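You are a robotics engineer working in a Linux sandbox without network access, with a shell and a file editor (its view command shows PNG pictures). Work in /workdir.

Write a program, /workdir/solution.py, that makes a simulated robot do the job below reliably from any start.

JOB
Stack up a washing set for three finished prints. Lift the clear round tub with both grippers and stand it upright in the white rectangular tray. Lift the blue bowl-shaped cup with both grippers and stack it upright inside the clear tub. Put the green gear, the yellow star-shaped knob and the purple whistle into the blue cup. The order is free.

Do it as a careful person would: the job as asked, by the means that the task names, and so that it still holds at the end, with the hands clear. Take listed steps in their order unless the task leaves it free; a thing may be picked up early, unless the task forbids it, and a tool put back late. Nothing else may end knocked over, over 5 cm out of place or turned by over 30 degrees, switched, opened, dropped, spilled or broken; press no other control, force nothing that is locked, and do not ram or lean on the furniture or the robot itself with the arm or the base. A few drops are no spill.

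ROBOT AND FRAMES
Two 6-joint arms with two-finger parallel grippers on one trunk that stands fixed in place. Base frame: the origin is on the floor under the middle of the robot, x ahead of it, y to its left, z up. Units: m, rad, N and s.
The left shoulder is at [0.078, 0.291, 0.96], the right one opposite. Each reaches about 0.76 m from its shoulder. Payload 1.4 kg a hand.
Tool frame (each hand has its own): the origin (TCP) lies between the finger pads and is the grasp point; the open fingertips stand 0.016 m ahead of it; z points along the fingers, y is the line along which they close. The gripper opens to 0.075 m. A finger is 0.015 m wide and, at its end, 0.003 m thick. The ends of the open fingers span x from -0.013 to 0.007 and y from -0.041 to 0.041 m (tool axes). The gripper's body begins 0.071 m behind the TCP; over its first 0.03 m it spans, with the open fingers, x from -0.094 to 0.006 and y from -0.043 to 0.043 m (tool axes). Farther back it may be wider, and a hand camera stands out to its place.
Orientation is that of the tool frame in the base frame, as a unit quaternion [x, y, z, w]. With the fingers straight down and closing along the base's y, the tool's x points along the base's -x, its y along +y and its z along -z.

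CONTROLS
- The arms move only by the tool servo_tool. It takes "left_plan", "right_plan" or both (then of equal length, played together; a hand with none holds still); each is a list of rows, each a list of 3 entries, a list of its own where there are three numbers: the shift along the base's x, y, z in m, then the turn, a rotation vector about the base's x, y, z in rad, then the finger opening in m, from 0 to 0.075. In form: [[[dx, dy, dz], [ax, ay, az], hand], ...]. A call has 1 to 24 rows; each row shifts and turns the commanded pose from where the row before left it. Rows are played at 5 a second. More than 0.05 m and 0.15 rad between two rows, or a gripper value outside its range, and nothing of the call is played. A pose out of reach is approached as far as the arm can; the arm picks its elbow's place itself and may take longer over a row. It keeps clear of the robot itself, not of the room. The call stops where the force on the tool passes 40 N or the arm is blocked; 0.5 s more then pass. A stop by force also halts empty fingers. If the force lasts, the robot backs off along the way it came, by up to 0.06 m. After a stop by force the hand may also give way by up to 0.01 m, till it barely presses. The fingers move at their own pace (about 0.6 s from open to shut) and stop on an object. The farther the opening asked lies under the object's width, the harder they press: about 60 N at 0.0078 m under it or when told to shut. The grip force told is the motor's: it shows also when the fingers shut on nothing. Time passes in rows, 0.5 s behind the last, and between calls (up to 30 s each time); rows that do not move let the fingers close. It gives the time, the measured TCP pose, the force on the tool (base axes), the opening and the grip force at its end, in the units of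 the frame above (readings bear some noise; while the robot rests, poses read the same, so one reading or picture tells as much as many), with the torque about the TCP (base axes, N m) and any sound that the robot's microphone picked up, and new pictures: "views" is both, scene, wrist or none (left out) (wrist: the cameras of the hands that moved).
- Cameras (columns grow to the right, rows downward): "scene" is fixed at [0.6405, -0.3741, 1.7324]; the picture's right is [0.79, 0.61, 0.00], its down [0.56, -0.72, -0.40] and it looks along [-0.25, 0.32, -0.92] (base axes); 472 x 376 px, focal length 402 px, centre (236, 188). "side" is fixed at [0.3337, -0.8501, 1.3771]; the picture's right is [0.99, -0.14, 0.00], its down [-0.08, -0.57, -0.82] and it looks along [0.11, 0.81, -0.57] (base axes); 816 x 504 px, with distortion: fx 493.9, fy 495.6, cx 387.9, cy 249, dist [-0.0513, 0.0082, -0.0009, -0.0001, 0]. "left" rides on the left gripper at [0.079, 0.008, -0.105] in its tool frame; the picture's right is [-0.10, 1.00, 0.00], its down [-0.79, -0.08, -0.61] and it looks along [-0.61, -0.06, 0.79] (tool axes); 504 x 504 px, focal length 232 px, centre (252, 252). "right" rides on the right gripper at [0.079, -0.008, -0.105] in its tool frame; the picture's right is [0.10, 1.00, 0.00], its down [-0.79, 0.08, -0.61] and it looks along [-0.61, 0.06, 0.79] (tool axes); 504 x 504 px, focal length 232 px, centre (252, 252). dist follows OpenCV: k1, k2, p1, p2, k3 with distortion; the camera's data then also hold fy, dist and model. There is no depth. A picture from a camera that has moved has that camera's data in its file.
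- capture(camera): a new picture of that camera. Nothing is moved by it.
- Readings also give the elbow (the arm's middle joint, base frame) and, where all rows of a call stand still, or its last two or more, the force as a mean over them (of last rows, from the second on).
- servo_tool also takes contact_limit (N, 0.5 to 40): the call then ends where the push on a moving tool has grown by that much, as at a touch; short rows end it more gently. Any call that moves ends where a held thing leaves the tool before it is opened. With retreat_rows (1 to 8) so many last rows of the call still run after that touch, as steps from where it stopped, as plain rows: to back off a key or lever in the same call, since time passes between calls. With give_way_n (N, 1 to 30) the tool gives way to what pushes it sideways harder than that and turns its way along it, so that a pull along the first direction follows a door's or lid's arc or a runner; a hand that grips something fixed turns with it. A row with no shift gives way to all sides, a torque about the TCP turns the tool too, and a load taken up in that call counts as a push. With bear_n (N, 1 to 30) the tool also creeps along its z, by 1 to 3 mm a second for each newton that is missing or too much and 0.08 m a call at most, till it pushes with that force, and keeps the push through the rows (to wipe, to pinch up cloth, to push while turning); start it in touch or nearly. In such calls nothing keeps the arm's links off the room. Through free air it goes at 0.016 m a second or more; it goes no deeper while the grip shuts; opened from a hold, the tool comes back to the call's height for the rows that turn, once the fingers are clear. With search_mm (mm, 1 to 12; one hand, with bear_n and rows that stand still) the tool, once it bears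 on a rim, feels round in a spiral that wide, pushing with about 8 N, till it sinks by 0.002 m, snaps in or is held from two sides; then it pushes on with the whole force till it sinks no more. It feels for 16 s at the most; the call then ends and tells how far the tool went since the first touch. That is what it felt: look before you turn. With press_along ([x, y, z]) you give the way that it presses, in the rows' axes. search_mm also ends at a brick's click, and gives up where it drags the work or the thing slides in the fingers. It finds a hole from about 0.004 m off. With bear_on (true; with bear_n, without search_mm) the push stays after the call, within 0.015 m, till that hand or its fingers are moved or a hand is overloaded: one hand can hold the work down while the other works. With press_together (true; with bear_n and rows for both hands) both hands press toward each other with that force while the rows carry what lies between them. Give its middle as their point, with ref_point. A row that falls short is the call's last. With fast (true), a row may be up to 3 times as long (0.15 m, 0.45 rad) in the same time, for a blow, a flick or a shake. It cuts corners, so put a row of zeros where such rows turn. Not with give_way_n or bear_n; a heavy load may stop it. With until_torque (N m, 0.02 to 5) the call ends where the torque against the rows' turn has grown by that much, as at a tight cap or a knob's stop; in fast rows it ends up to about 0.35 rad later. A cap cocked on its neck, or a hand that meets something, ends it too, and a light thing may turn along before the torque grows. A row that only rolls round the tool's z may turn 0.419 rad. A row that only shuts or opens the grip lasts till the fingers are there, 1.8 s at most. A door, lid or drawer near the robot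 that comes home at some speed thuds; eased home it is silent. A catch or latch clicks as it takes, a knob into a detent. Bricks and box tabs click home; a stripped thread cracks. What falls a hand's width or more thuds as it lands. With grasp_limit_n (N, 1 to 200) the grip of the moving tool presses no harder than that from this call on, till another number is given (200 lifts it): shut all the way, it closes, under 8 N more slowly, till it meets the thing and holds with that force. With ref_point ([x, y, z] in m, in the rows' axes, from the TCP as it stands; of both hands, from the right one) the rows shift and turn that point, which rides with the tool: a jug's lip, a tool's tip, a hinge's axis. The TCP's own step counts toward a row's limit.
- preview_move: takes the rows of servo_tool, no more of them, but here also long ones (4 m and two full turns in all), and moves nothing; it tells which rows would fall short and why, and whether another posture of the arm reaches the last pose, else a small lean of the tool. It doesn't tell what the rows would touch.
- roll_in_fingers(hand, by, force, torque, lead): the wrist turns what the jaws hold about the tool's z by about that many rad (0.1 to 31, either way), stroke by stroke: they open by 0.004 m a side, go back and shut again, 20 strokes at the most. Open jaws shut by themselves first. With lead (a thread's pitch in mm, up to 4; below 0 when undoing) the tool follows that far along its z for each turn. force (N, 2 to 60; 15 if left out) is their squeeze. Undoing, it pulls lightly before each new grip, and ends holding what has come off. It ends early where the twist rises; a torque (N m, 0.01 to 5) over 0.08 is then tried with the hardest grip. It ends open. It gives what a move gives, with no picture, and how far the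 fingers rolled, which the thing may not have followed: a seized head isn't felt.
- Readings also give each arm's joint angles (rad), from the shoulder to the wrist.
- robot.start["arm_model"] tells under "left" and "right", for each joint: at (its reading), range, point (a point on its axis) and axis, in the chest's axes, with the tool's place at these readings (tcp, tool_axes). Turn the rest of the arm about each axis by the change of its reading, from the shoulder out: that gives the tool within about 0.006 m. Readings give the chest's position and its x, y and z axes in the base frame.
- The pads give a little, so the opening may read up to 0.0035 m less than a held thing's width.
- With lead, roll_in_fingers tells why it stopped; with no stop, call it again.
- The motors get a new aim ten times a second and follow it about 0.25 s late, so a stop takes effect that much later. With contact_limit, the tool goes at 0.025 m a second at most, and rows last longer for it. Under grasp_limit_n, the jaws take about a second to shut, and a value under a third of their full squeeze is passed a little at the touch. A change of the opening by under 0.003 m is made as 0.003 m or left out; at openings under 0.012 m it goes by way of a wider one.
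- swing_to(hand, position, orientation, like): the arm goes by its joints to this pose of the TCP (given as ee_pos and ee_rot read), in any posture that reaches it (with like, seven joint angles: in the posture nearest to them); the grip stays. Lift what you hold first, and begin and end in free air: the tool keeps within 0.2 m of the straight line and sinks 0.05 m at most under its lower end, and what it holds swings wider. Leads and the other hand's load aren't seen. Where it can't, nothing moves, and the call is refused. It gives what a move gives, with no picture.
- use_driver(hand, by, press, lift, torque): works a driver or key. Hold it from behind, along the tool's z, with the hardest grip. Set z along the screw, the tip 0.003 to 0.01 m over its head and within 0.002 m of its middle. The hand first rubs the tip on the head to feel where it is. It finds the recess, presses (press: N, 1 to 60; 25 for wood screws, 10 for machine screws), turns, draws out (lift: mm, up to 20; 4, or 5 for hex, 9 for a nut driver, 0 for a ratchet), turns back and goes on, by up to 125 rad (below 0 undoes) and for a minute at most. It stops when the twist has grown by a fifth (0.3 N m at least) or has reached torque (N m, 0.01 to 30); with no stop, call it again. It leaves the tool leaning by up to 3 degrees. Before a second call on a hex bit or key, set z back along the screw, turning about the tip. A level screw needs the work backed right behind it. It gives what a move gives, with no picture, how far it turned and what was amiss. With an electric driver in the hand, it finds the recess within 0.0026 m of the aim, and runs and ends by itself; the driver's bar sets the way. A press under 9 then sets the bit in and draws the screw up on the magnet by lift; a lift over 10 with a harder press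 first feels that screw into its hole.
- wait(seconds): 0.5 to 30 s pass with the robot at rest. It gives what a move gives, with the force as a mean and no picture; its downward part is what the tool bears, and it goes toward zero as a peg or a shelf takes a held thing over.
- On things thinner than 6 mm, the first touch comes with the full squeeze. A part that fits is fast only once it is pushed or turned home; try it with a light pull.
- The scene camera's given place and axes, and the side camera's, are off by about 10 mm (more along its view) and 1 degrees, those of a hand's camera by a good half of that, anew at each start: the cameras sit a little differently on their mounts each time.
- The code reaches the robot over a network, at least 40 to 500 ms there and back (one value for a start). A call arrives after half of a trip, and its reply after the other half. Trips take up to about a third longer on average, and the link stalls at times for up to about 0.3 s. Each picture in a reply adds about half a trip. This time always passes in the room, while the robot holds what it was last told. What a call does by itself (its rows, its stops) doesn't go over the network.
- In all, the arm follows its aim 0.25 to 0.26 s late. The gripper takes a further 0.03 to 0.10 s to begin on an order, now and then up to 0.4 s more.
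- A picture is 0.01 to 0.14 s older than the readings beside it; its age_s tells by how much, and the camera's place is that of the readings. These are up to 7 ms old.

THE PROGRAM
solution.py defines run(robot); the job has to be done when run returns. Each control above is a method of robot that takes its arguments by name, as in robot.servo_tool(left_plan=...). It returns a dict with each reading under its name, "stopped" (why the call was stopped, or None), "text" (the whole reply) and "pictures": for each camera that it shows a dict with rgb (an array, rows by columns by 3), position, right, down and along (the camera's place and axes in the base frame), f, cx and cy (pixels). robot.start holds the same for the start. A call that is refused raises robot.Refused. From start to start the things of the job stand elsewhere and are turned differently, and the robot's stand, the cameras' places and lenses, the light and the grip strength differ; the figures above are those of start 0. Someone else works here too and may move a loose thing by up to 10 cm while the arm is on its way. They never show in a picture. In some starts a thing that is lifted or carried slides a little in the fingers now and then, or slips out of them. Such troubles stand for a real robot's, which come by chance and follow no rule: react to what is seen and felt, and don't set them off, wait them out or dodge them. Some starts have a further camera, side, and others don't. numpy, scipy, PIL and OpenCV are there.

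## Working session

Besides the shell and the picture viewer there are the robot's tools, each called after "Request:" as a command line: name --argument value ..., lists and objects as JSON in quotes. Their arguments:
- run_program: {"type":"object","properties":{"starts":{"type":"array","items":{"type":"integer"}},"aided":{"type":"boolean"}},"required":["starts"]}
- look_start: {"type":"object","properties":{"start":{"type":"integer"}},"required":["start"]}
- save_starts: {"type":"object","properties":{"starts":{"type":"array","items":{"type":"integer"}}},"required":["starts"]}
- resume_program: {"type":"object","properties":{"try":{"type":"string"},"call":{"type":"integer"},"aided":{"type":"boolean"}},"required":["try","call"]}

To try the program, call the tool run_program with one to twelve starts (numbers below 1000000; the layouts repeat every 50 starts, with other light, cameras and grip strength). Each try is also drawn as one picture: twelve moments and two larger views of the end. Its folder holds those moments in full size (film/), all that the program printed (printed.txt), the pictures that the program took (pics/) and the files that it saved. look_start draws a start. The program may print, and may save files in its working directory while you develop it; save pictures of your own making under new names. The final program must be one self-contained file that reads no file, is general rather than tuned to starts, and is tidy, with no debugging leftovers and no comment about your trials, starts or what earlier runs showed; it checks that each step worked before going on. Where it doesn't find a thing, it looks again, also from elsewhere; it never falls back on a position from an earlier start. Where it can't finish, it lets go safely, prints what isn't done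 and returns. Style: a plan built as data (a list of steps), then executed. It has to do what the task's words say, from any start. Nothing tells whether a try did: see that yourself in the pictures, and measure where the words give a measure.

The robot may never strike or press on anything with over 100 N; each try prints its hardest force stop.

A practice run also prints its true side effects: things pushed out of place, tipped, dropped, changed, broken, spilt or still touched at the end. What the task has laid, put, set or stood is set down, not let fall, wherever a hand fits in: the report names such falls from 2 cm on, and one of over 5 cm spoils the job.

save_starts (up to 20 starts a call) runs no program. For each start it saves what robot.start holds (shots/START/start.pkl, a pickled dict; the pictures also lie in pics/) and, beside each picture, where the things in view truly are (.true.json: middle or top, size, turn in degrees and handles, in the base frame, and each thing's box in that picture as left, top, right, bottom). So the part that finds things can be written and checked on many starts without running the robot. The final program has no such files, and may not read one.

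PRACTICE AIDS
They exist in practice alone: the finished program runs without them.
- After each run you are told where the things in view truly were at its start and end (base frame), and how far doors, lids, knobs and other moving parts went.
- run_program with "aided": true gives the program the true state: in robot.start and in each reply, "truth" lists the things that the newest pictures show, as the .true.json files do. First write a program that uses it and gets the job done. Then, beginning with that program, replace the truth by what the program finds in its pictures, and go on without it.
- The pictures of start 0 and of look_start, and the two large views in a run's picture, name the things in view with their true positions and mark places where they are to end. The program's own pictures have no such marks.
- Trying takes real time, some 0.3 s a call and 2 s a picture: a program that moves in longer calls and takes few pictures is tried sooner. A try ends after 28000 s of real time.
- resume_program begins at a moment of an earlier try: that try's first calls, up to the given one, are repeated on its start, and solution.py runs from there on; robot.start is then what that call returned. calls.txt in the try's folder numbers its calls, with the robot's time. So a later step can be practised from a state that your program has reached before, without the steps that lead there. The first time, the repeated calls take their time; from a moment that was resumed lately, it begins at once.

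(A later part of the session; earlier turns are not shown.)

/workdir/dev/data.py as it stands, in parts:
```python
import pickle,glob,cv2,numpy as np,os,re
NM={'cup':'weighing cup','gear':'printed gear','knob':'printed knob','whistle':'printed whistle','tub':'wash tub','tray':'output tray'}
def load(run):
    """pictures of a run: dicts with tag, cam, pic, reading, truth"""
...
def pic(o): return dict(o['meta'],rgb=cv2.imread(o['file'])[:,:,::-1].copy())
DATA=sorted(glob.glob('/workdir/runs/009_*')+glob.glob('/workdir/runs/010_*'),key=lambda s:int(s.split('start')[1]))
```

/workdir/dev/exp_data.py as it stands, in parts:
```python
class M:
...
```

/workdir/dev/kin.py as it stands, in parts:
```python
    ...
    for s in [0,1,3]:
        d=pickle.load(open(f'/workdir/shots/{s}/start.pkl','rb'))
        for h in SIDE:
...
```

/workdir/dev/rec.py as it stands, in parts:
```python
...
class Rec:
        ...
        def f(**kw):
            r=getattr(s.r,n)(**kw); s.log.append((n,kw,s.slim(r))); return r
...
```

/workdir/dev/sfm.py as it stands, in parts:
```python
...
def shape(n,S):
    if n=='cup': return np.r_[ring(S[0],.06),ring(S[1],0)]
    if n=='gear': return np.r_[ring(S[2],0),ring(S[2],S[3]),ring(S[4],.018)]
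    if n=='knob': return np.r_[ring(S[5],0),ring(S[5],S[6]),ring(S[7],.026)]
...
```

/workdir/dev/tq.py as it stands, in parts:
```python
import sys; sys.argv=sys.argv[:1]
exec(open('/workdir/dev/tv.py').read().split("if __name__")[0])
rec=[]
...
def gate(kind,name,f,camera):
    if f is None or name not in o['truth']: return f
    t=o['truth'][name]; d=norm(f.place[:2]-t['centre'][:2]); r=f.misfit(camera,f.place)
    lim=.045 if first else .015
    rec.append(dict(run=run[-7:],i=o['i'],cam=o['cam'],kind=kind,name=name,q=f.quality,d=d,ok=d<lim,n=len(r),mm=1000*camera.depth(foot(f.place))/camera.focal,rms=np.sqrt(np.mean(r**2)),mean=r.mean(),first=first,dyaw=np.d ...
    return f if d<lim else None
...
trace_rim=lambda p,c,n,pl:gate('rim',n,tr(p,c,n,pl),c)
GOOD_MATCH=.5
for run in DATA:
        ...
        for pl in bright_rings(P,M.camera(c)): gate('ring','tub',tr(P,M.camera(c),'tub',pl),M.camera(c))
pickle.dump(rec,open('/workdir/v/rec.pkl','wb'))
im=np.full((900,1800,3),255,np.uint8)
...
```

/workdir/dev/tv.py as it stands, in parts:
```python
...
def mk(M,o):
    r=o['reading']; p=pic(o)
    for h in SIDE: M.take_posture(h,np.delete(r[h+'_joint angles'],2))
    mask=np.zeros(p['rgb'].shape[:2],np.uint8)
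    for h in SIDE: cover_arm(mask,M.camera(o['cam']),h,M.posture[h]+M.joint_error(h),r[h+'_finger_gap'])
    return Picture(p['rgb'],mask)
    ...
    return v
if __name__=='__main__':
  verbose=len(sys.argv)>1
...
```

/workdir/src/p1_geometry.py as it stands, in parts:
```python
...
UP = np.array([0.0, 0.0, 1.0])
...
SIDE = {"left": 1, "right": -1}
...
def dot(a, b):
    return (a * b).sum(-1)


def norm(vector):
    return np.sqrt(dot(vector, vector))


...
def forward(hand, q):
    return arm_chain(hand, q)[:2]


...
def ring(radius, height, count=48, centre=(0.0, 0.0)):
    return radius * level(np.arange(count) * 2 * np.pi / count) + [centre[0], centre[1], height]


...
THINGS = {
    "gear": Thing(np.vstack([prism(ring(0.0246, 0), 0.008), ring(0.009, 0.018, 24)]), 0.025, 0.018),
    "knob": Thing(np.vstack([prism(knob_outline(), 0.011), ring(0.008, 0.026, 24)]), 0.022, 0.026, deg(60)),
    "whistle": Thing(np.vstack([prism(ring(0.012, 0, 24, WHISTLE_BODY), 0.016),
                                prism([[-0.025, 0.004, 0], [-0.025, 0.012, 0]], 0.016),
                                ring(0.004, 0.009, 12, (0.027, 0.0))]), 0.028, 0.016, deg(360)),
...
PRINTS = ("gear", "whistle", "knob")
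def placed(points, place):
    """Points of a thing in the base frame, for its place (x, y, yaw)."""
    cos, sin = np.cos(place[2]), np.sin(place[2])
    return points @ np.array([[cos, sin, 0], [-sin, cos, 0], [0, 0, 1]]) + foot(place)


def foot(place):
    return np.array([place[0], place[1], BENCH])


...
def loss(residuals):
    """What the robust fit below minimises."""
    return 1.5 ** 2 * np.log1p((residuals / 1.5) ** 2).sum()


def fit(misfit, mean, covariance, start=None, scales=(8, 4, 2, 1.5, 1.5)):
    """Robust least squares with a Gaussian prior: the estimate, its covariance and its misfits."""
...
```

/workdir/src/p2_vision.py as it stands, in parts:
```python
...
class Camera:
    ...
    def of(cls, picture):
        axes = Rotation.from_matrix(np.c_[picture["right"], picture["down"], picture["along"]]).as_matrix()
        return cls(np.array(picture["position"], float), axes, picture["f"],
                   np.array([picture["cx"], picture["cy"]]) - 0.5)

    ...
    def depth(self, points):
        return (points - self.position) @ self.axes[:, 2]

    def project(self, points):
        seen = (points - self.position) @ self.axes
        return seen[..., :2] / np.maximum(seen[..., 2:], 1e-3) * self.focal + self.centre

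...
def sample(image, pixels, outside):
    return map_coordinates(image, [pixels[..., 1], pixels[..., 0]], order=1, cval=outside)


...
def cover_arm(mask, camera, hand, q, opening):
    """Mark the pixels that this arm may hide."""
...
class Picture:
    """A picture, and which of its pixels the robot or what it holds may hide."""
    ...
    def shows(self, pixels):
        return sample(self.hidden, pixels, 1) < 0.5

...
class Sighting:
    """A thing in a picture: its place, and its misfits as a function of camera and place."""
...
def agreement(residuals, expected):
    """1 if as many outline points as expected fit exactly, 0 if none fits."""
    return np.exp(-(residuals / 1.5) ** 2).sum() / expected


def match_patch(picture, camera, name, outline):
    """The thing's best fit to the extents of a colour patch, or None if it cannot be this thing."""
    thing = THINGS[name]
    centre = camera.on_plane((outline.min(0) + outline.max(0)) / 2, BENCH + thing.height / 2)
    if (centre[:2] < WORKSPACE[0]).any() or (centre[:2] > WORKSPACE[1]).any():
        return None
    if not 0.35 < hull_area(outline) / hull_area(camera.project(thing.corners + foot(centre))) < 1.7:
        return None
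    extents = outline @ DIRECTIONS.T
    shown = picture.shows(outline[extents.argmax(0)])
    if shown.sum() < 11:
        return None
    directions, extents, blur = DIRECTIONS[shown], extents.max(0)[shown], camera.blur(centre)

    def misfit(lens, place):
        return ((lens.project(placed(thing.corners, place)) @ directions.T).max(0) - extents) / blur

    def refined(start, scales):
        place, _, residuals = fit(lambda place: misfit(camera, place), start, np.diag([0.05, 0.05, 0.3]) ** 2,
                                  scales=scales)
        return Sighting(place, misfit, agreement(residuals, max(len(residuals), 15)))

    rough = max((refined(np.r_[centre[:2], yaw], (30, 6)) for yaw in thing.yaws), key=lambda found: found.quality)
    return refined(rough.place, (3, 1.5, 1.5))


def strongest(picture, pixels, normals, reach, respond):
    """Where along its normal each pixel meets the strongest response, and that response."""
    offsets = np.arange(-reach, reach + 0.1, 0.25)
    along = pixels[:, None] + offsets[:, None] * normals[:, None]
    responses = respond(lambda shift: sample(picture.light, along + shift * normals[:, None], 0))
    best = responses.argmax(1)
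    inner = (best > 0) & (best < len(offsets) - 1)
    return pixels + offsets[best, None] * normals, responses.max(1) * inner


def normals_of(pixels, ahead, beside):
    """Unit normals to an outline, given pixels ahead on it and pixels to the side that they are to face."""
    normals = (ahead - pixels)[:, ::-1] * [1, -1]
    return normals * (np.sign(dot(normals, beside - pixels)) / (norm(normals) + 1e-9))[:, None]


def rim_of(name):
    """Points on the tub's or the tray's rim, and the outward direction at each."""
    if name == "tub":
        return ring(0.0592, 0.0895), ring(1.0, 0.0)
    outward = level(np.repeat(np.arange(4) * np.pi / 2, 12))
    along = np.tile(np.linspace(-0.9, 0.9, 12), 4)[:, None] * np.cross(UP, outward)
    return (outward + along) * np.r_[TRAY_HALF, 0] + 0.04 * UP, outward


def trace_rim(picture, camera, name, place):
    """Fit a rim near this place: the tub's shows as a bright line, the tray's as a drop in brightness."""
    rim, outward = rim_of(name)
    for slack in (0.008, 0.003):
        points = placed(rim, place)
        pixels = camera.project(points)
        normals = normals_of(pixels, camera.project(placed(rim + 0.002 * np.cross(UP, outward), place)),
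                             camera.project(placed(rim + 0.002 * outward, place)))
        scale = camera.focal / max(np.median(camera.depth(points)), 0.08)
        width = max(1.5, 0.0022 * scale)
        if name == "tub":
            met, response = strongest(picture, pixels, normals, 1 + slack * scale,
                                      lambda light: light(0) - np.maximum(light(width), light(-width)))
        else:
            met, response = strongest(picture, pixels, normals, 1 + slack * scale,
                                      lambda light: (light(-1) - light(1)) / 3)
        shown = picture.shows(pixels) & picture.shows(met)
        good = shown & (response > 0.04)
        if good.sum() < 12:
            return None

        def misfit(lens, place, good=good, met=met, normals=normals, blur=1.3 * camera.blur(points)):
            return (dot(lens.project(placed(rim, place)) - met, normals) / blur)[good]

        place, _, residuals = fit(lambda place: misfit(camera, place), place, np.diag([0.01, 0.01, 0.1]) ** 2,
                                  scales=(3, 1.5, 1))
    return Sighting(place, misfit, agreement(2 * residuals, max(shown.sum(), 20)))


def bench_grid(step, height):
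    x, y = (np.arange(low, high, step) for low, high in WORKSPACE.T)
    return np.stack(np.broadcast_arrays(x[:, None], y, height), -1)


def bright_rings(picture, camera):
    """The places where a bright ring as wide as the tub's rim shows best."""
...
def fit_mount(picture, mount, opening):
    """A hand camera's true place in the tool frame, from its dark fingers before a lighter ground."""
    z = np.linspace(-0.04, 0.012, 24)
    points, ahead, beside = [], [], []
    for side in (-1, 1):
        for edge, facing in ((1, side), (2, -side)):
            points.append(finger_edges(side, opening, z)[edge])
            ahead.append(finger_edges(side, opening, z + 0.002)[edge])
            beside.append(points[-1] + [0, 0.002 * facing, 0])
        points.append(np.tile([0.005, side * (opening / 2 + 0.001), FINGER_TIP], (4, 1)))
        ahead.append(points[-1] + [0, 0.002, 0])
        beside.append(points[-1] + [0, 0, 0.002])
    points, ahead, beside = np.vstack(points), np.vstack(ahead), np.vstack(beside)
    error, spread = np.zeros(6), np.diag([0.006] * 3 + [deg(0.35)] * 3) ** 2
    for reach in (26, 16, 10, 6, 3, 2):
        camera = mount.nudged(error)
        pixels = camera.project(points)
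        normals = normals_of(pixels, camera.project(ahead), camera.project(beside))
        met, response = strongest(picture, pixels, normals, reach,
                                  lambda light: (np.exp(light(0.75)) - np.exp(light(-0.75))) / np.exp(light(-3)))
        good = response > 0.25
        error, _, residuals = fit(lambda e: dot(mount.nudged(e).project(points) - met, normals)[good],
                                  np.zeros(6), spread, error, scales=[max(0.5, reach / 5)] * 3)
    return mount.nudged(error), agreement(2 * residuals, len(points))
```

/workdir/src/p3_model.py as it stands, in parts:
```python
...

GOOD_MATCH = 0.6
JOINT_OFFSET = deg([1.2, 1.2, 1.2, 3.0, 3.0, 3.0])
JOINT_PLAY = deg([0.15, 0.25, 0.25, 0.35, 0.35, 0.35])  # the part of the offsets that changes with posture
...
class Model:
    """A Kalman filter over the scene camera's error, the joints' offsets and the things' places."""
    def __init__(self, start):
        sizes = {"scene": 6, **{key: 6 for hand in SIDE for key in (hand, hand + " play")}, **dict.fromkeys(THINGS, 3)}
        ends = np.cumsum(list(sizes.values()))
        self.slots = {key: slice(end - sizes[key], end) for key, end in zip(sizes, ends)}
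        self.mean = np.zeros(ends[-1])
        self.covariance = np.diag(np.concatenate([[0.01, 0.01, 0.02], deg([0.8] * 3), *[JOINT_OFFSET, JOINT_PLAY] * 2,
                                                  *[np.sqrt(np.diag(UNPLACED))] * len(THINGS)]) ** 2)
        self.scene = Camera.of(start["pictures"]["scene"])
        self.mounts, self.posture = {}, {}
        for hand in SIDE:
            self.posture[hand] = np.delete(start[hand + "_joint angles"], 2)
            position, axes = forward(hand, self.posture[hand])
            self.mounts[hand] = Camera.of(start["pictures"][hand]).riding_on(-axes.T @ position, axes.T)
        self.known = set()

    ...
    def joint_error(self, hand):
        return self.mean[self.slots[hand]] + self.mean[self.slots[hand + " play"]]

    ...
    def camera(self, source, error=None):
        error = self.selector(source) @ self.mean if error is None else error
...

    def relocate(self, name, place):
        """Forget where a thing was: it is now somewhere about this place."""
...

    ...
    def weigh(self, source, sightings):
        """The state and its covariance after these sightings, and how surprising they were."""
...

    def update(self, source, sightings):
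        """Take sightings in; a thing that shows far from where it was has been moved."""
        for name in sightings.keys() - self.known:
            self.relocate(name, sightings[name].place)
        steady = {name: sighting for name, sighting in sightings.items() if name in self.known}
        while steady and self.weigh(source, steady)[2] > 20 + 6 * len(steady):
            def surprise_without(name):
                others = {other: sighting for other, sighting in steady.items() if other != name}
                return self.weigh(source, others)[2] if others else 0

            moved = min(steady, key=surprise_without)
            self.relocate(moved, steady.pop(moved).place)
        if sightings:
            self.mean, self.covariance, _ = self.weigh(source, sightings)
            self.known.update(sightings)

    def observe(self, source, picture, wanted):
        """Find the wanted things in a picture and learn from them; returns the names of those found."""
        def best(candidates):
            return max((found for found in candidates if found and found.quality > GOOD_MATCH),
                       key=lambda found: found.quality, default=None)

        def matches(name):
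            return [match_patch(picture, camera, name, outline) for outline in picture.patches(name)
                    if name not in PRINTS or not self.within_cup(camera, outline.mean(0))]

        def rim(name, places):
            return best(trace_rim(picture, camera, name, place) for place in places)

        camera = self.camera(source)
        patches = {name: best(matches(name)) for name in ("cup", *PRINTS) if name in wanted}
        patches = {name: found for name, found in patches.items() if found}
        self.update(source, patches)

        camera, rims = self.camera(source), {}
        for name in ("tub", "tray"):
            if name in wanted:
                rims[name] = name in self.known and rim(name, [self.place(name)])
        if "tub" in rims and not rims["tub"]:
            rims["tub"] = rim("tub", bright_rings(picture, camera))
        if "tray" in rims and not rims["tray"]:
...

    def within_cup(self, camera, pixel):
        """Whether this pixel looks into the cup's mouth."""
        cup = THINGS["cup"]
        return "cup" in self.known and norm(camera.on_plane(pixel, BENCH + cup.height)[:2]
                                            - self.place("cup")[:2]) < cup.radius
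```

View /workdir/v/a.png

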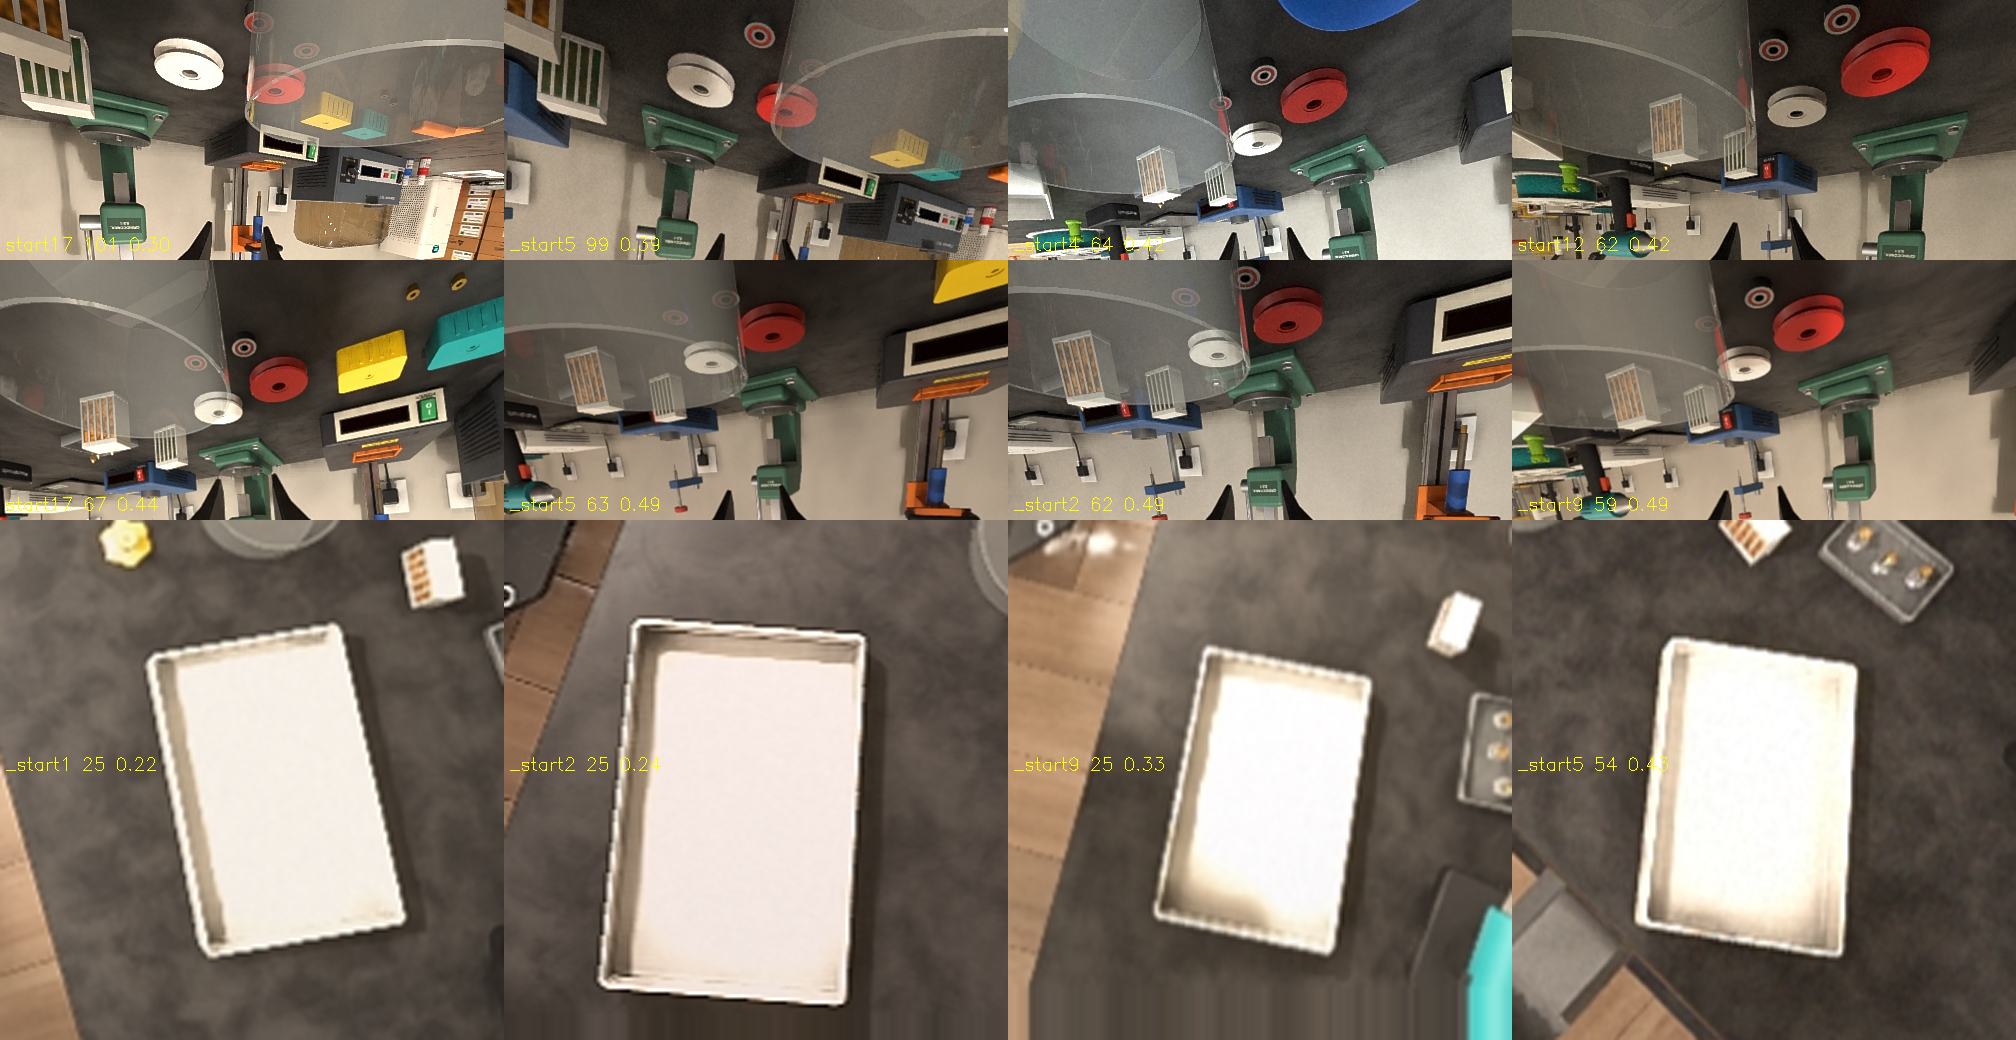

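```bash
cd /workdir && python - <<'EOF'
s=open('src/p2_vision.py').read()
a=s.index("def strongest("); b=s.index("def normals_of(")
s=s[:a]+'''def strongest(picture, pixels, normals, reach, respond, length=0.0):
    """Where along its normal each pixel meets the strongest response, and that response.

    With a length, a response has to last for that many pixels along the outline.
    """
    offsets = np.arange(-reach, reach + 0.1, 0.25)
    aside = np.unique(np.linspace(-length, length, 5) / 2)[:, None, None, None] * (normals[:, None, ::-1] * [1, -1])
    along = pixels[:, None] + offsets[:, None] * normals[:, None] + aside
    responses = respond(lambda shift: sample(picture.light, along + (shift * normals.T).T[:, None], 0))
    responses = (responses.min(0) + np.median(responses, axis=0)) / 2
    best = responses.argmax(1)
    inner = (best > 0) & (best < len(offsets) - 1)
    return pixels + offsets[best, None] * normals, responses.max(1) * inner


'''+s[b:]
a=s.index("def trace_rim("); b=s.index("def bench_grid(")
s=s[:a]+'''def trace_rim(picture, camera, name, place):
    """Fit a rim near this place: the tub's shows as a bright line, the tray's as a drop in brightness."""
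    def bright_line(light):
        return light(0) - np.maximum(light(width), light(-width))

    def drop(light):
        return (light(-1) - light(1)) / 6

    def misfit(lens, at):
        return (dot(lens.project(placed(rim, at)) - met, normals) / blur)[good]

    rim, outward = rim_of(name)
    for slack in (0.008, 0.005, 0.003):
        points = placed(rim, place)
        pixels = camera.project(points)
        normals = normals_of(pixels, camera.project(placed(rim + 0.002 * np.cross(UP, outward), place)),
                             camera.project(placed(rim + 0.002 * outward, place)))
        scales = camera.focal / np.maximum(camera.depth(points), 0.06)
        width, scale = np.maximum(1.5, 0.0018 * scales), np.median(scales)
        met, response = strongest(picture, pixels, normals, 1 + slack * scale,
                                  bright_line if name == "tub" else drop, 3 + 0.005 * scale)
        shown = picture.shows(pixels) & picture.shows(met)
        good, blur = shown & (response > 0.03), camera.blur(points) * (1 if name == "tub" else 2)
        if good.sum() < 10:
            return None
        place, _, residuals = fit(lambda at: misfit(camera, at), place, np.diag([0.01, 0.01, 0.1]) ** 2,
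                                  scales=(3, 1.5, 1))
    return Sighting(place, misfit, agreement(residuals, max(shown.sum(), 20)))


'''+s[b:]
s=s.replace("np.exp(-(residuals / 1.5) ** 2).sum() / expected","np.exp(-residuals ** 2).sum() / expected").replace("agreement(2 * residuals, len(points))","agreement(residuals, len(points))")
s=s.replace("rough = max((refined(np.r_[centre[:2], yaw], (30, 6)) for yaw in thing.yaws), key=lambda found: found.quality)","rough = min((refined(np.r_[centre[:2], yaw], (30, 6)) for yaw in thing.yaws),\n                key=lambda found: loss(misfit(camera, found.place)))")
s=s.replace("extents.max(0)[shown], camera.blur(centre)","extents.max(0)[shown], camera.blur(centre)\n    blur *= max(1, (thing.radius / 0.025) ** 0.5)")
open('src/p2_vision.py','w').write(s)
s=open('dev/tq.py').read()
s=s.replace("else .015","else .025").replace("GOOD_MATCH=.5","GOOD_MATCH=.45")
open('dev/tq.py','w').write(s)
EOF
python dev/tq.py | sed 's/np.float64//g'
```

```text
patch cup mean px near/scene [(-0.03), (-0.11)] dyaw -0.0 [0. 0. 0.]
patch gear mean px near/scene [(-0.12), (0.28)] dyaw 0.0 [0. 0. 0.]
patch knob mean px near/scene [(0.17), (-0.14)] dyaw -24.5 [28.6 29.7 30. ]
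patch whistle mean px near/scene [(0.1), (0.27)] dyaw -0.0 [ 0.8  2.2 13.4]
patch tray mean px near/scene [(0.28), (nan)] dyaw 0.1 [0.7 1.9 2.4]
rim tub mean px near/scene [(-0.02), (0.29)] dyaw 0.0 [0. 0. 0.]
ring tub mean px near/scene [(0.11), (0.26)] dyaw -0.0 [0. 0. 0.]
rim tray mean px near/scene [(-0.0), (-0.26)] dyaw 0.0 [0.4 1.2 4.3]
numpy/_core/fromnumeric.py:3860: RuntimeWarning: Mean of empty slice.
  return _methods._mean(a, axis=axis, dtype=dtype,
numpy/_core/_methods.py:144: RuntimeWarning: invalid value encountered in scalar divide
  ret = ret.dtype.type(ret / rcount)
```

View /workdir/v/a.png

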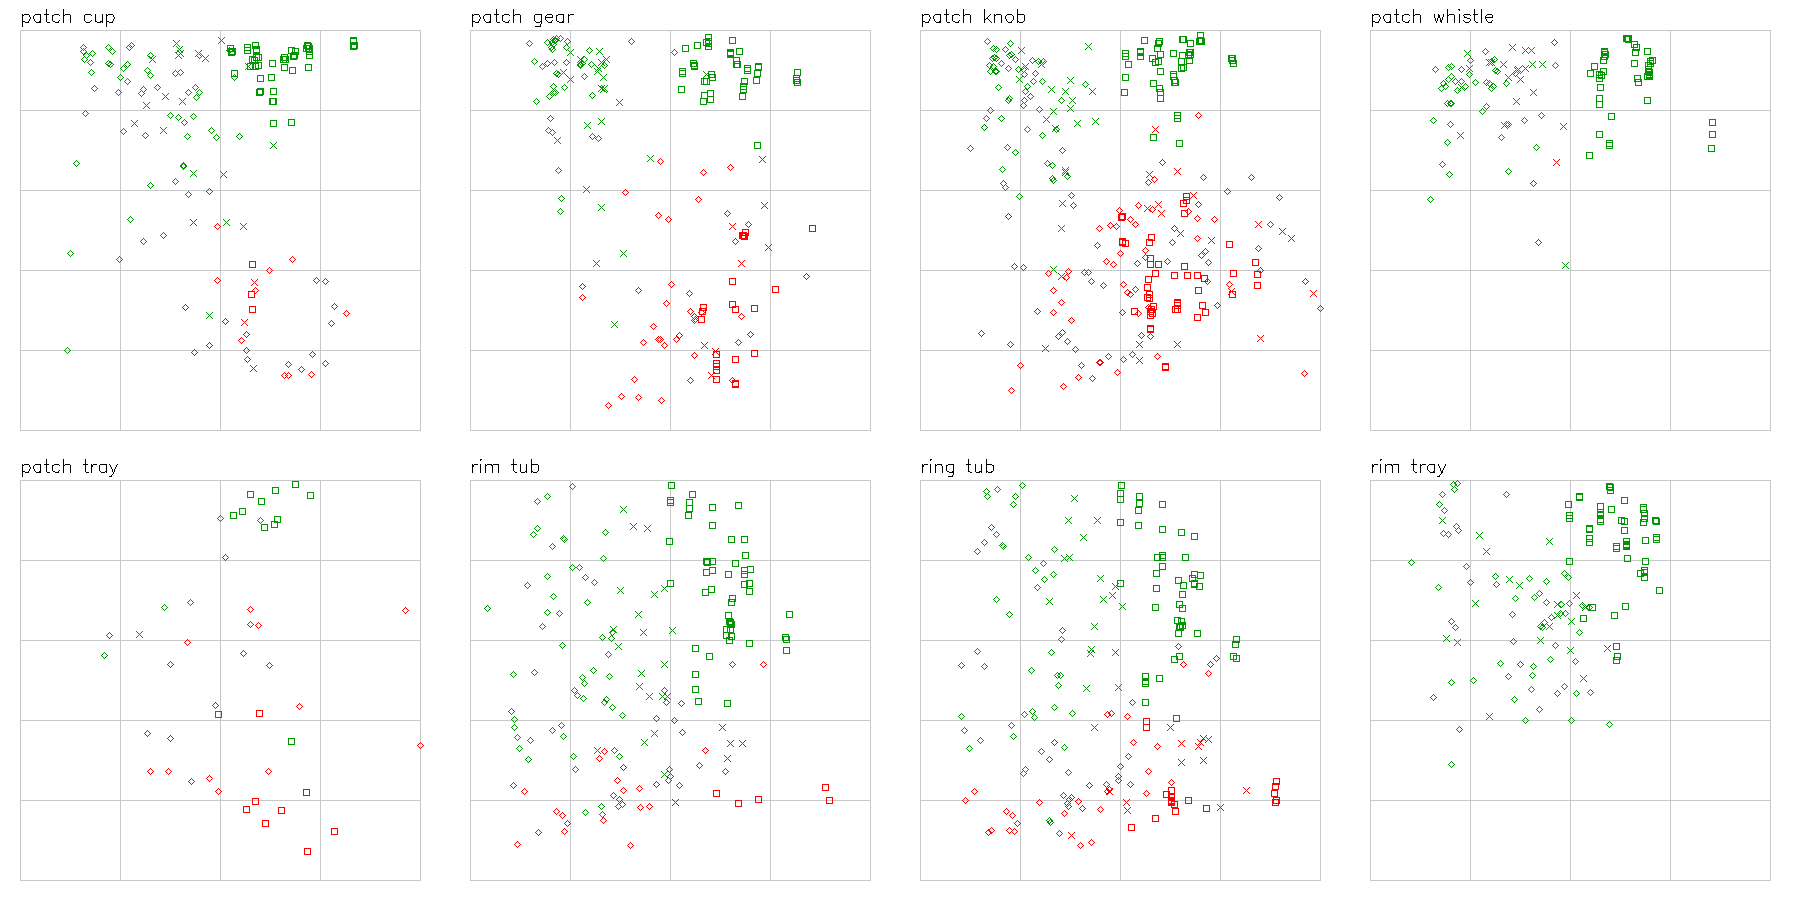

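```bash
cd /workdir && python - <<'EOF'
import pickle,sys,cv2,numpy as np
sys.path[:0]=['dev']
from data import *
rec=pickle.load(open('v/rec.pkl','rb'))
out=[]
for run in DATA:
    o=[o for o in load(run) if o['tag']=='park'][0]
    q=max([r['q'] for r in rec if r['run']==run[-7:] and r['i']==o['i'] and r['name']=='tub' and r['ok']])
    im=cv2.imread(o['file']); p=o['meta']; v=(np.array(o['truth']['tub']['centre'])-p['position'])@np.c_[p['right'],p['down'],p['along']]; u=v[:2]/v[2]*p['f']+[p['cx'],p['cy']]
    im=cv2.resize(cv2.getRectSubPix(im,(96,96),tuple(u.round()-.5)),(336,336),interpolation=cv2.INTER_CUBIC)
    cv2.putText(im,f"{run[-7:]} {q:.2f}",(5,20),0,.6,(0,255,255),1); out.append(im)
cv2.imwrite('v/a.png',np.vstack([np.hstack(out[i:i+6]) for i in(0,6)]))
EOF
```

```text
(no output)
```

View /workdir/v/a.png

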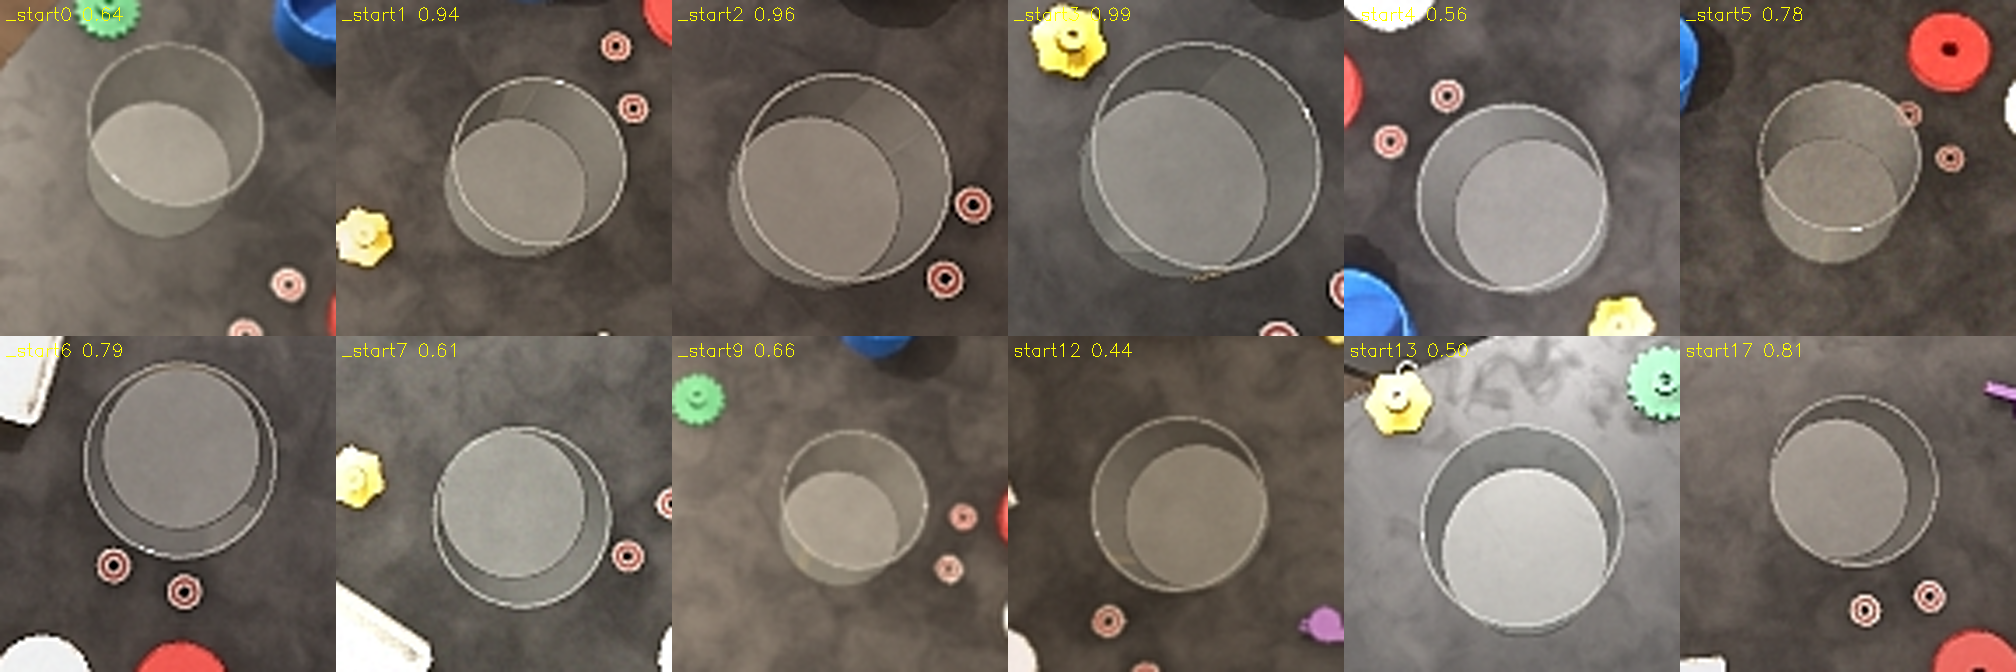

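```bash
cd /workdir && cat > dev/tr.py <<'EOF'
import sys; sys.argv=sys.argv[:1]
exec(open('/workdir/dev/tv.py').read().split("if __name__")[0])
src=open('/workdir/src/p2_vision.py').read()
import json
cases=[]
for s in range(20):
    d=pickle.load(open(f'/workdir/shots/{s}/start.pkl','rb')); M=Model(d); p=d['pictures']['scene']
    T={t['name']:t for t in json.load(open(glob.glob(f'/workdir/shots/{s}/pics/*scene.true.json')[0]))['things'] if 'centre' in t}
    mask=np.zeros(p['rgb'].shape[:2],np.uint8)
    for h in SIDE: cover_arm(mask,M.camera('scene'),h,M.posture[h],.075)
    cases.append((p['rgb'],mask,M.camera('scene'),np.array(T['wash tub']['centre'][:2])))
for run in DATA:
    for o in load(run):
        if o['tag']=='park':
            p=pic(o); cases.append((p['rgb'],np.zeros(p['rgb'].shape[:2],np.uint8),Camera.of(p),np.array(o['truth']['tub']['centre'][:2]))); break
R=[bright_rings(Picture(a,m),c) for a,m,c,t in cases]
print([int(np.argmin([norm(p[:2]-c[3]) for p in r])) for r,c in zip(R,cases)])
for bonus in(0,.03,.06):
  for thr in(.015,.03):
    for agg in('(responses.min(0) + np.median(responses, axis=0)) / 2','np.median(responses, axis=0)'):
      for w in (1.5,2):
        exec(src.replace('light(-width))',f'light(-width)-{bonus})').replace('response > 0.03',f'response > {thr}').replace('(responses.min(0) + np.median(responses, axis=0)) / 2',agg).replace('np.maximum(1.5, 0.0018',f'np.maximum({w}, 0.0018'))
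        T=[];F=[]
        for (a,m,c,t),r in zip(cases,R):
            P=Picture(a,m); f=[x for x in(trace_rim(P,c,'tub',p) for p in r) if x]
            T.append(max([x.quality for x in f if norm(x.place[:2]-t)<.05],default=0)); F.append(max([x.quality for x in f if norm(x.place[:2]-t)>.07],default=0))
        print(bonus,thr,agg[:5],w,(np.sort(T)[:4]*100).round(),(np.sort(F)[-4:]*100).round())
EOF
python dev/tr.py
```

```text
[0, 0, 0, 0, 0, 0, 0, 0, 0, 0, 0, 0, 0, 0, 0, 0, 0, 0, 0, 0, 0, 0, 0, 0, 0, 0, 0, 0, 0, 0, 0, 0]
0 0.015 (resp 1.5 [52. 53. 54. 58.] [26. 27. 41. 41.]
0 0.015 (resp 2 [55. 57. 57. 62.] [39. 39. 43. 44.]
0 0.015 np.me 1.5 [54. 55. 56. 64.] [35. 35. 43. 45.]
0 0.015 np.me 2 [57. 58. 58. 67.] [41. 42. 43. 45.]
0 0.03 (resp 1.5 [45. 45. 51. 53.] [26. 26. 37. 37.]
0 0.03 (resp 2 [44. 45. 56. 57.] [25. 26. 42. 44.]
0 0.03 np.me 1.5 [51. 54. 54. 56.] [28. 31. 40. 41.]
0 0.03 np.me 2 [52. 55. 57. 58.] [31. 37. 41. 43.]
0.03 0.015 (resp 1.5 [51. 54. 54. 63.] [32. 32. 37. 39.]
0.03 0.015 (resp 2 [55. 57. 58. 64.] [39. 40. 40. 41.]
0.03 0.015 np.me 1.5 [54. 56. 57. 64.] [43. 46. 47. 48.]
0.03 0.015 np.me 2 [59. 59. 60. 68.] [45. 45. 48. 49.]
0.03 0.03 (resp 1.5 [54. 54. 55. 60.] [30. 32. 37. 40.]
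0.03 0.03 (resp 2 [55. 58. 58. 63.] [39. 39. 39. 41.]
0.03 0.03 np.me 1.5 [54. 55. 56. 63.] [35. 37. 45. 47.]
0.03 0.03 np.me 2 [57. 58. 59. 68.] [40. 42. 47. 49.]
0.06 0.015 (resp 1.5 [55. 55. 56. 63.] [35. 36. 41. 42.]
0.06 0.015 (resp 2 [57. 58. 59. 66.] [39. 39. 44. 45.]
0.06 0.015 np.me 1.5 [55. 56. 57. 63.] [45. 46. 46. 48.]
0.06 0.015 np.me 2 [58. 59. 63. 68.] [47. 49. 50. 52.]
0.06 0.03 (resp 1.5 [54. 55. 56. 64.] [31. 32. 36. 36.]
0.06 0.03 (resp 2 [57. 59. 59. 65.] [38. 39. 40. 41.]
0.06 0.03 np.me 1.5 [55. 56. 56. 63.] [38. 39. 43. 45.]
0.06 0.03 np.me 2 [57. 58. 61. 68.] [45. 45. 47. 50.]
```

```bash
cd /workdir && python - <<'EOF'
s=open('src/p2_vision.py').read()
s=s.replace("    return Sighting(place, misfit, agreement(residuals, max(shown.sum(), 20)))","    oversize = np.clip(np.median(residuals), -0.7, 0.7)\n    return Sighting(place, misfit, agreement(1.4 * (residuals - oversize), max(shown.sum(), 24)))")
s=s.replace("ring(0.0592, 0.0895)","ring(0.059, 0.0895)").replace("scales=(3, 1.5, 1))","scales=(3, 2, 1.5))")
open('src/p2_vision.py','w').write(s)
EOF
python dev/tr.py | grep "(resp"
```

```text
0 0.015 (resp 1.5 [68. 69. 70. 72.] [22. 23. 24. 24.]
0 0.015 (resp 2 [63. 65. 66. 70.] [26. 26. 28. 29.]
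0 0.03 (resp 1.5 [47. 47. 62. 63.] [21. 21. 25. 25.]
0 0.03 (resp 2 [44. 45. 63. 63.] [20. 21. 22. 22.]
0.03 0.015 (resp 1.5 [74. 75. 76. 77.] [28. 29. 30. 30.]
0.03 0.015 (resp 2 [69. 72. 73. 75.] [28. 30. 31. 32.]
0.03 0.03 (resp 1.5 [66. 66. 79. 79.] [23. 23. 28. 28.]
0.03 0.03 (resp 2 [63. 64. 73. 73.] [27. 27. 29. 29.]
0.06 0.015 (resp 1.5 [75. 76. 78. 78.] [29. 32. 33. 33.]
0.06 0.015 (resp 2 [69. 72. 74. 75.] [30. 32. 34. 35.]
0.06 0.03 (resp 1.5 [68. 68. 77. 78.] [28. 28. 30. 30.]
0.06 0.03 (resp 2 [67. 67. 74. 75.] [28. 29. 30. 31.]
```

```bash
cd /workdir && python - <<'EOF'
s=open('src/p2_vision.py').read()
s=s.replace("np.maximum(light(width), light(-width))","np.maximum(light(width), light(-width) - 0.03)").replace("response > 0.03)","response > 0.02)")
open('src/p2_vision.py','w').write(s)
s=open('src/p3_model.py').read()
s=s.replace("GOOD_MATCH = 0.6\n","PLAUSIBLE, CERTAIN = 0.5, 0.66  # the quality of a sighting where a thing is expected, and elsewhere\nFARTHEST_MOVE = 0.17\n")
a=s.index("    def update("); b=s.index("    def within_cup(")
s=s[:a]+'''    def update(self, source, sightings):
        """Take sightings in and return those accepted; a thing that clearly shows elsewhere has been moved."""
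        steady = {name: sighting for name, sighting in sightings.items() if name in self.known}
        while steady and self.weigh(source, steady)[2] > 20 + 6 * len(steady):
            def surprise_without(name):
                others = {other: sighting for other, sighting in steady.items() if other != name}
                return self.weigh(source, others)[2] if others else 0

            del steady[min(steady, key=surprise_without)]
        fresh = {name: sighting for name, sighting in sightings.items()
                 if name not in steady and sighting.quality > CERTAIN}
        for name, sighting in fresh.items():
            self.relocate(name, sighting.place)
        accepted = steady | fresh
        if accepted:
            self.mean, self.covariance, _ = self.weigh(source, accepted)
            self.known.update(accepted)
        return set(accepted)

    def observe(self, source, picture, wanted):
        """Find the wanted things in a picture and learn from them; returns the names of those found."""
        def best(name, candidates):
            credible = [found for found in candidates if found and found.quality > PLAUSIBLE
                        and (source == "scene" or camera.depth(foot(found.place)) < 0.5)
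                        and (name not in self.known or norm((found.place - self.place(name))[:2]) < FARTHEST_MOVE)
                        and self.clutter_distance(found.place) > 0]
            return {name: max(credible, key=lambda found: found.quality)} if credible else {}

        def matches(name):
            return [match_patch(picture, camera, name, outline) for outline in picture.patches(name)
                    if name not in PRINTS or not self.within_cup(camera, outline.mean(0))]

        def rim(name, places):
            return best(name, [trace_rim(picture, camera, name, place) for place in places])

        camera, patches = self.camera(source), {}
        for name in sorted(set(wanted) - {"tub", "tray"}):
            patches |= best(name, matches(name))
        found = self.update(source, patches)

        camera, rims = self.camera(source), {}
        for name in sorted(self.known & set(wanted) & {"tub", "tray"}):
            rims |= rim(name, [self.place(name)])
        if "tub" in wanted and not ("tub" in rims and rims["tub"].quality > CERTAIN):
            rims |= rim("tub", [*bright_rings(picture, camera), self.place("tub")])
        if "tray" in wanted and not ("tray" in rims and rims["tray"].quality > CERTAIN):
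            rims |= rim("tray", [*(match.place for match in matches("tray") if match), self.place("tray")])
        return found | self.update(source, rims)

    def clutter_distance(self, place):
        return 1

'''+s[b:]
open('src/p3_model.py','w').write(s)
EOF
python dev/tv.py; cat > dev/tk.py <<'EOF'
import sys; sys.argv=sys.argv[:1]
exec(open('/workdir/dev/tv.py').read().split("if __name__")[0])
OFF=[];TE=[]
for run in DATA:
    L=load(run); log=pickle.load(open(run+'/log.pkl','rb')); M=Model(log[0][2]); done=set(); E={h:[] for h in SIDE}
    up=M.update
    def update(src,s):
        s={n:f for n,f in s.items() if n in o['truth'] and norm(f.place[:2]-o['truth'][n]['centre'][:2])<.05}
        for n in s:
            sl=M.slots[n]; M.relocate(n,np.r_[o['truth'][n]['centre'][:2],s[n].place[2]]); M.covariance[sl,sl]=np.diag([.0005,.0005,.3])**2; M.known.add(n)
        if s: M.mean,M.covariance,_=M.weigh(src,s)
        return set(s)
    M.update=update
    for o in L:
        if o['tag']=='start': continue
        P=mk(M,o); c=o['cam']
        if o['tag']=='fingers':
            if c not in done: M.mounts[c],q=fit_mount(P,M.mounts[c],o['reading'][c+'_finger_gap']); done.add(c)
            continue
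        seen=M.observe(c,P,THINGS)
        if c!='scene' and len(seen)>=2:
            q=M.posture[c]; E[c].append(np.r_[(forward(c,q+M.joint_error(c))[0]-forward(c,q)[0])*1000,np.degrees(M.mean[M.slots[c+' play']])])
    for h in SIDE:
        e=np.array(E[h]); OFF.append(np.degrees(M.mean[M.slots[h]])); TE.append(e)
        print(run[-7:],h[0],OFF[-1],'tcp',e[:,:3].mean(0),'sd',e[:,:3].std(0))
    print('   scene',M.mean[:3]*1000,np.degrees(M.mean[3:6]))
np.set_printoptions(precision=2)
print(np.mean(OFF,0),np.std(OFF,0)); T=np.vstack(TE); print(T.mean(0),T.std(0))
EOF
python dev/tk.py
```

```text
_start0 2s lge4 lwh5 lcu4 ltu3 lkn4 rkn2 rtu3 rtr5 miss [('cup', 109)] moved []
_start1 2s lge11 lwh11 lkn9 rkn13 rtr15 miss [] moved []
_start2 2s lge5 lwh4 lcu4 ltu4 lkn4 rkn7 rtr22 miss [] moved [('tray', 96), ('tray', 100)]
_start3 2s lge13 lwh14 lcu13 ltu11 lkn13 rkn12 rtu11 rtr9 miss [('park', {'tray'})] moved []
_start4 2s lge2 lwh2 lcu2 lkn2 rkn2 rtu1 rcu1 rtr3 miss [('park', {'tray'}), ('tub', 64)] moved []
_start5 2s lge8 lwh9 lcu10 ltu13 lkn9 rkn7 rtr7 miss [('tub', 99)] moved []
_start6 2s lge5 lwh10 lcu8 ltu10 lkn11 rkn10 rtr7 miss [] moved []
_start7 2s lge10 lwh7 lcu11 lkn10 rkn7 rtu7 rtr10 miss [] moved [('tub', 70), ('tray', 96)]
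_start9 2s lge2 lwh0 lcu1 lkn3 rkn3 rtu4 rtr6 miss [('tub', 59)] moved []
start12 2s lge4 lwh4 lcu5 lkn5 rkn9 rtu10 rcu9 rtr15 miss [('park', {'gear'}), ('tub', 62), ('park', {'gear'})] moved []
start13 2s lge3 lwh4 lcu3 lkn3 rkn5 rtu3 rtr3 miss [('tub', 62)] moved []
start17 2s lge4 lwh6 lcu4 lkn3 rkn8 rtr9 miss [('tub', 67), ('tub', 101)] moved []
_start0 l [-0.6 -1.   2.  -1.4 -1.4 -0. ] tcp [-0.3  2.1 -0.8] sd [0.9 1.4 1. ]
_start0 r [-1.2  0.7 -0.7  1.9 -1.8  4.1] tcp [-3.9 -5.9 -4.1] sd [0.6 1.5 2.6]
   scene [  9.2  -9.  -10.4] [-0.  -0.1 -0. ]
_start1 l [-0.7  2.3 -3.3  3.8  0.3  2.9] tcp [-1.6  6.  -9. ] sd [0.9 2.1 1.9]
_start1 r [ 0.5 -1.9  3.3 -3.1  0.5 -2.6] tcp [-0.   3.3  3.1] sd [1.9 2.  0.3]
   scene [-0.2  0.2 -5.2] [0.5 0.6 0.2]
_start2 l [ 0.4 -0.2  0.6 -0.7  1.3  1.6] tcp [ 0.7 -0.6 -0.7] sd [1.  1.2 1.2]
_start2 r [-0.5  1.4 -0.2  2.8  1.9  1.5] tcp [ -5.3 -12.9 -12.5] sd [0. 0. 0.]
   scene [ -0.3   9.  -21.5] [ 0.7 -0.3 -0.2]
_start3 l [ 0.5 -2.1  3.3 -3.   1.1  2.2] tcp [ 0.5 -2.4  3.7] sd [1.8 1.4 0.9]
_start3 r [-0.3 -0.1  0.5  0.3  0.1  2.7] tcp [-2.5 -2.5 -2.2] sd [0.4 1.2 1.8]
   scene [  2.6   6.  -14.7] [-0.3  0.3  0.8]
_start4 l [-0.5  0.8 -0.6  0.7 -1.2 -6.2] tcp [ 2.4  5.  -4.9] sd [0.7 1.3 1.8]
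_start4 r [-0.5  0.2  0.   0.4 -0.9  1.1] tcp [-1.3 -3.1 -2.7] sd [0.8 0.8 2. ]
   scene [11.1 -8.4 -1.2] [-0.2 -0.7  0.1]
_start5 l [-0.2 -1.3  2.3 -1.7 -0.8  0.6] tcp [-1.1 -0.1  1. ] sd [1.9 0.7 0.7]
_start5 r [ 0.5  0.1  0.1  0.1  0.9 -3.6] tcp [ 0.4 -1.9 -1.2] sd [0.5 0.2 1.2]
   scene [21.5 -0.1 -1.4] [-0.3  0.2  0.7]
_start6 l [ 0.3 -2.1  3.  -3.   0.8  2.1] tcp [ 1.1 -3.3  4.9] sd [2.  2.  1.9]
_start6 r [ 0.3 -1.1  1.9 -1.8  0.7 -0.8] tcp [0.4 0.8 1. ] sd [1.7 1.2 0.8]
   scene [12.8 -1.1 14.2] [ 0.1 -1.1 -0.2]
_start7 l [ 0.1  1.  -1.   1.2  1.1  1.7] tcp [-0.8  2.1 -6.2] sd [0.9 0.5 3.1]
_start7 r [-0.7  1.9 -2.8  3.7 -0.8 -1.7] tcp [-3.5 -7.  -5.2] sd [2.3 3.8 2.6]
   scene [ 6.4 -8.4 -3.8] [ 0.4  0.9 -0.7]
_start9 l [ 0.2  0.3 -0.3  0.6  0.7 -2.7] tcp [ 0.1  2.2 -1.9] sd [0.4 0.6 1.3]
_start9 r [-0.4  0.8 -0.8  1.7 -0.1  1.8] tcp [-2.2 -5.3 -4.7] sd [1.6 2.  3. ]
   scene [  3.1   3.7 -10.9] [ 0.4  0.6 -0.1]
start12 l [-1.1  0.1  0.7  0.5 -1.3  3.7] tcp [-2.   5.8 -5.4] sd [0.5 2.  2.5]
start12 r [ 0.4  1.8 -2.4  3.4  1.5 -0.5] tcp [-5.2 -4.9 -3.4] sd [2.4 1.9 2. ]
   scene [8.7 3.3 4.5] [-0.6  0.3 -0.1]
start13 l [ 0.9  1.1 -1.4  0.9  2.3 -4.9] tcp [ 2.   1.6 -3.4] sd [0.8 0.9 0.7]
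start13 r [-0.6 -0.3  0.9 -0.8 -1.4 -0.3] tcp [ 1.2 -0.9 -2.9] sd [1.8 0.6 2.4]
   scene [ -2.8  -3.  -14.4] [0.4 1.1 0.6]
start17 l [-0.7 -0.1  0.9 -0.4 -1.6 -1.7] tcp [ 0.1  3.3 -3. ] sd [0.5 1.7 0.9]
start17 r [-1.2 -1.   1.7 -1.  -3.1  1.4] tcp [-2.7 -1.8  2. ] sd [0.9 1.  3.7]
   scene [9.6 0.2 2. ] [-0.2 -0.3  0.3]
[-0.21  0.05  0.33  0.21 -0.05  0.09] [0.59 1.21 1.78 1.98 1.34 2.63]
[-0.65  0.01 -2.31  0.01  0.03  0.03  0.02 -0.02 -0.04] [2.29 4.13 3.95 0.04 0.08 0.07 0.11 0.11 0.12]
```

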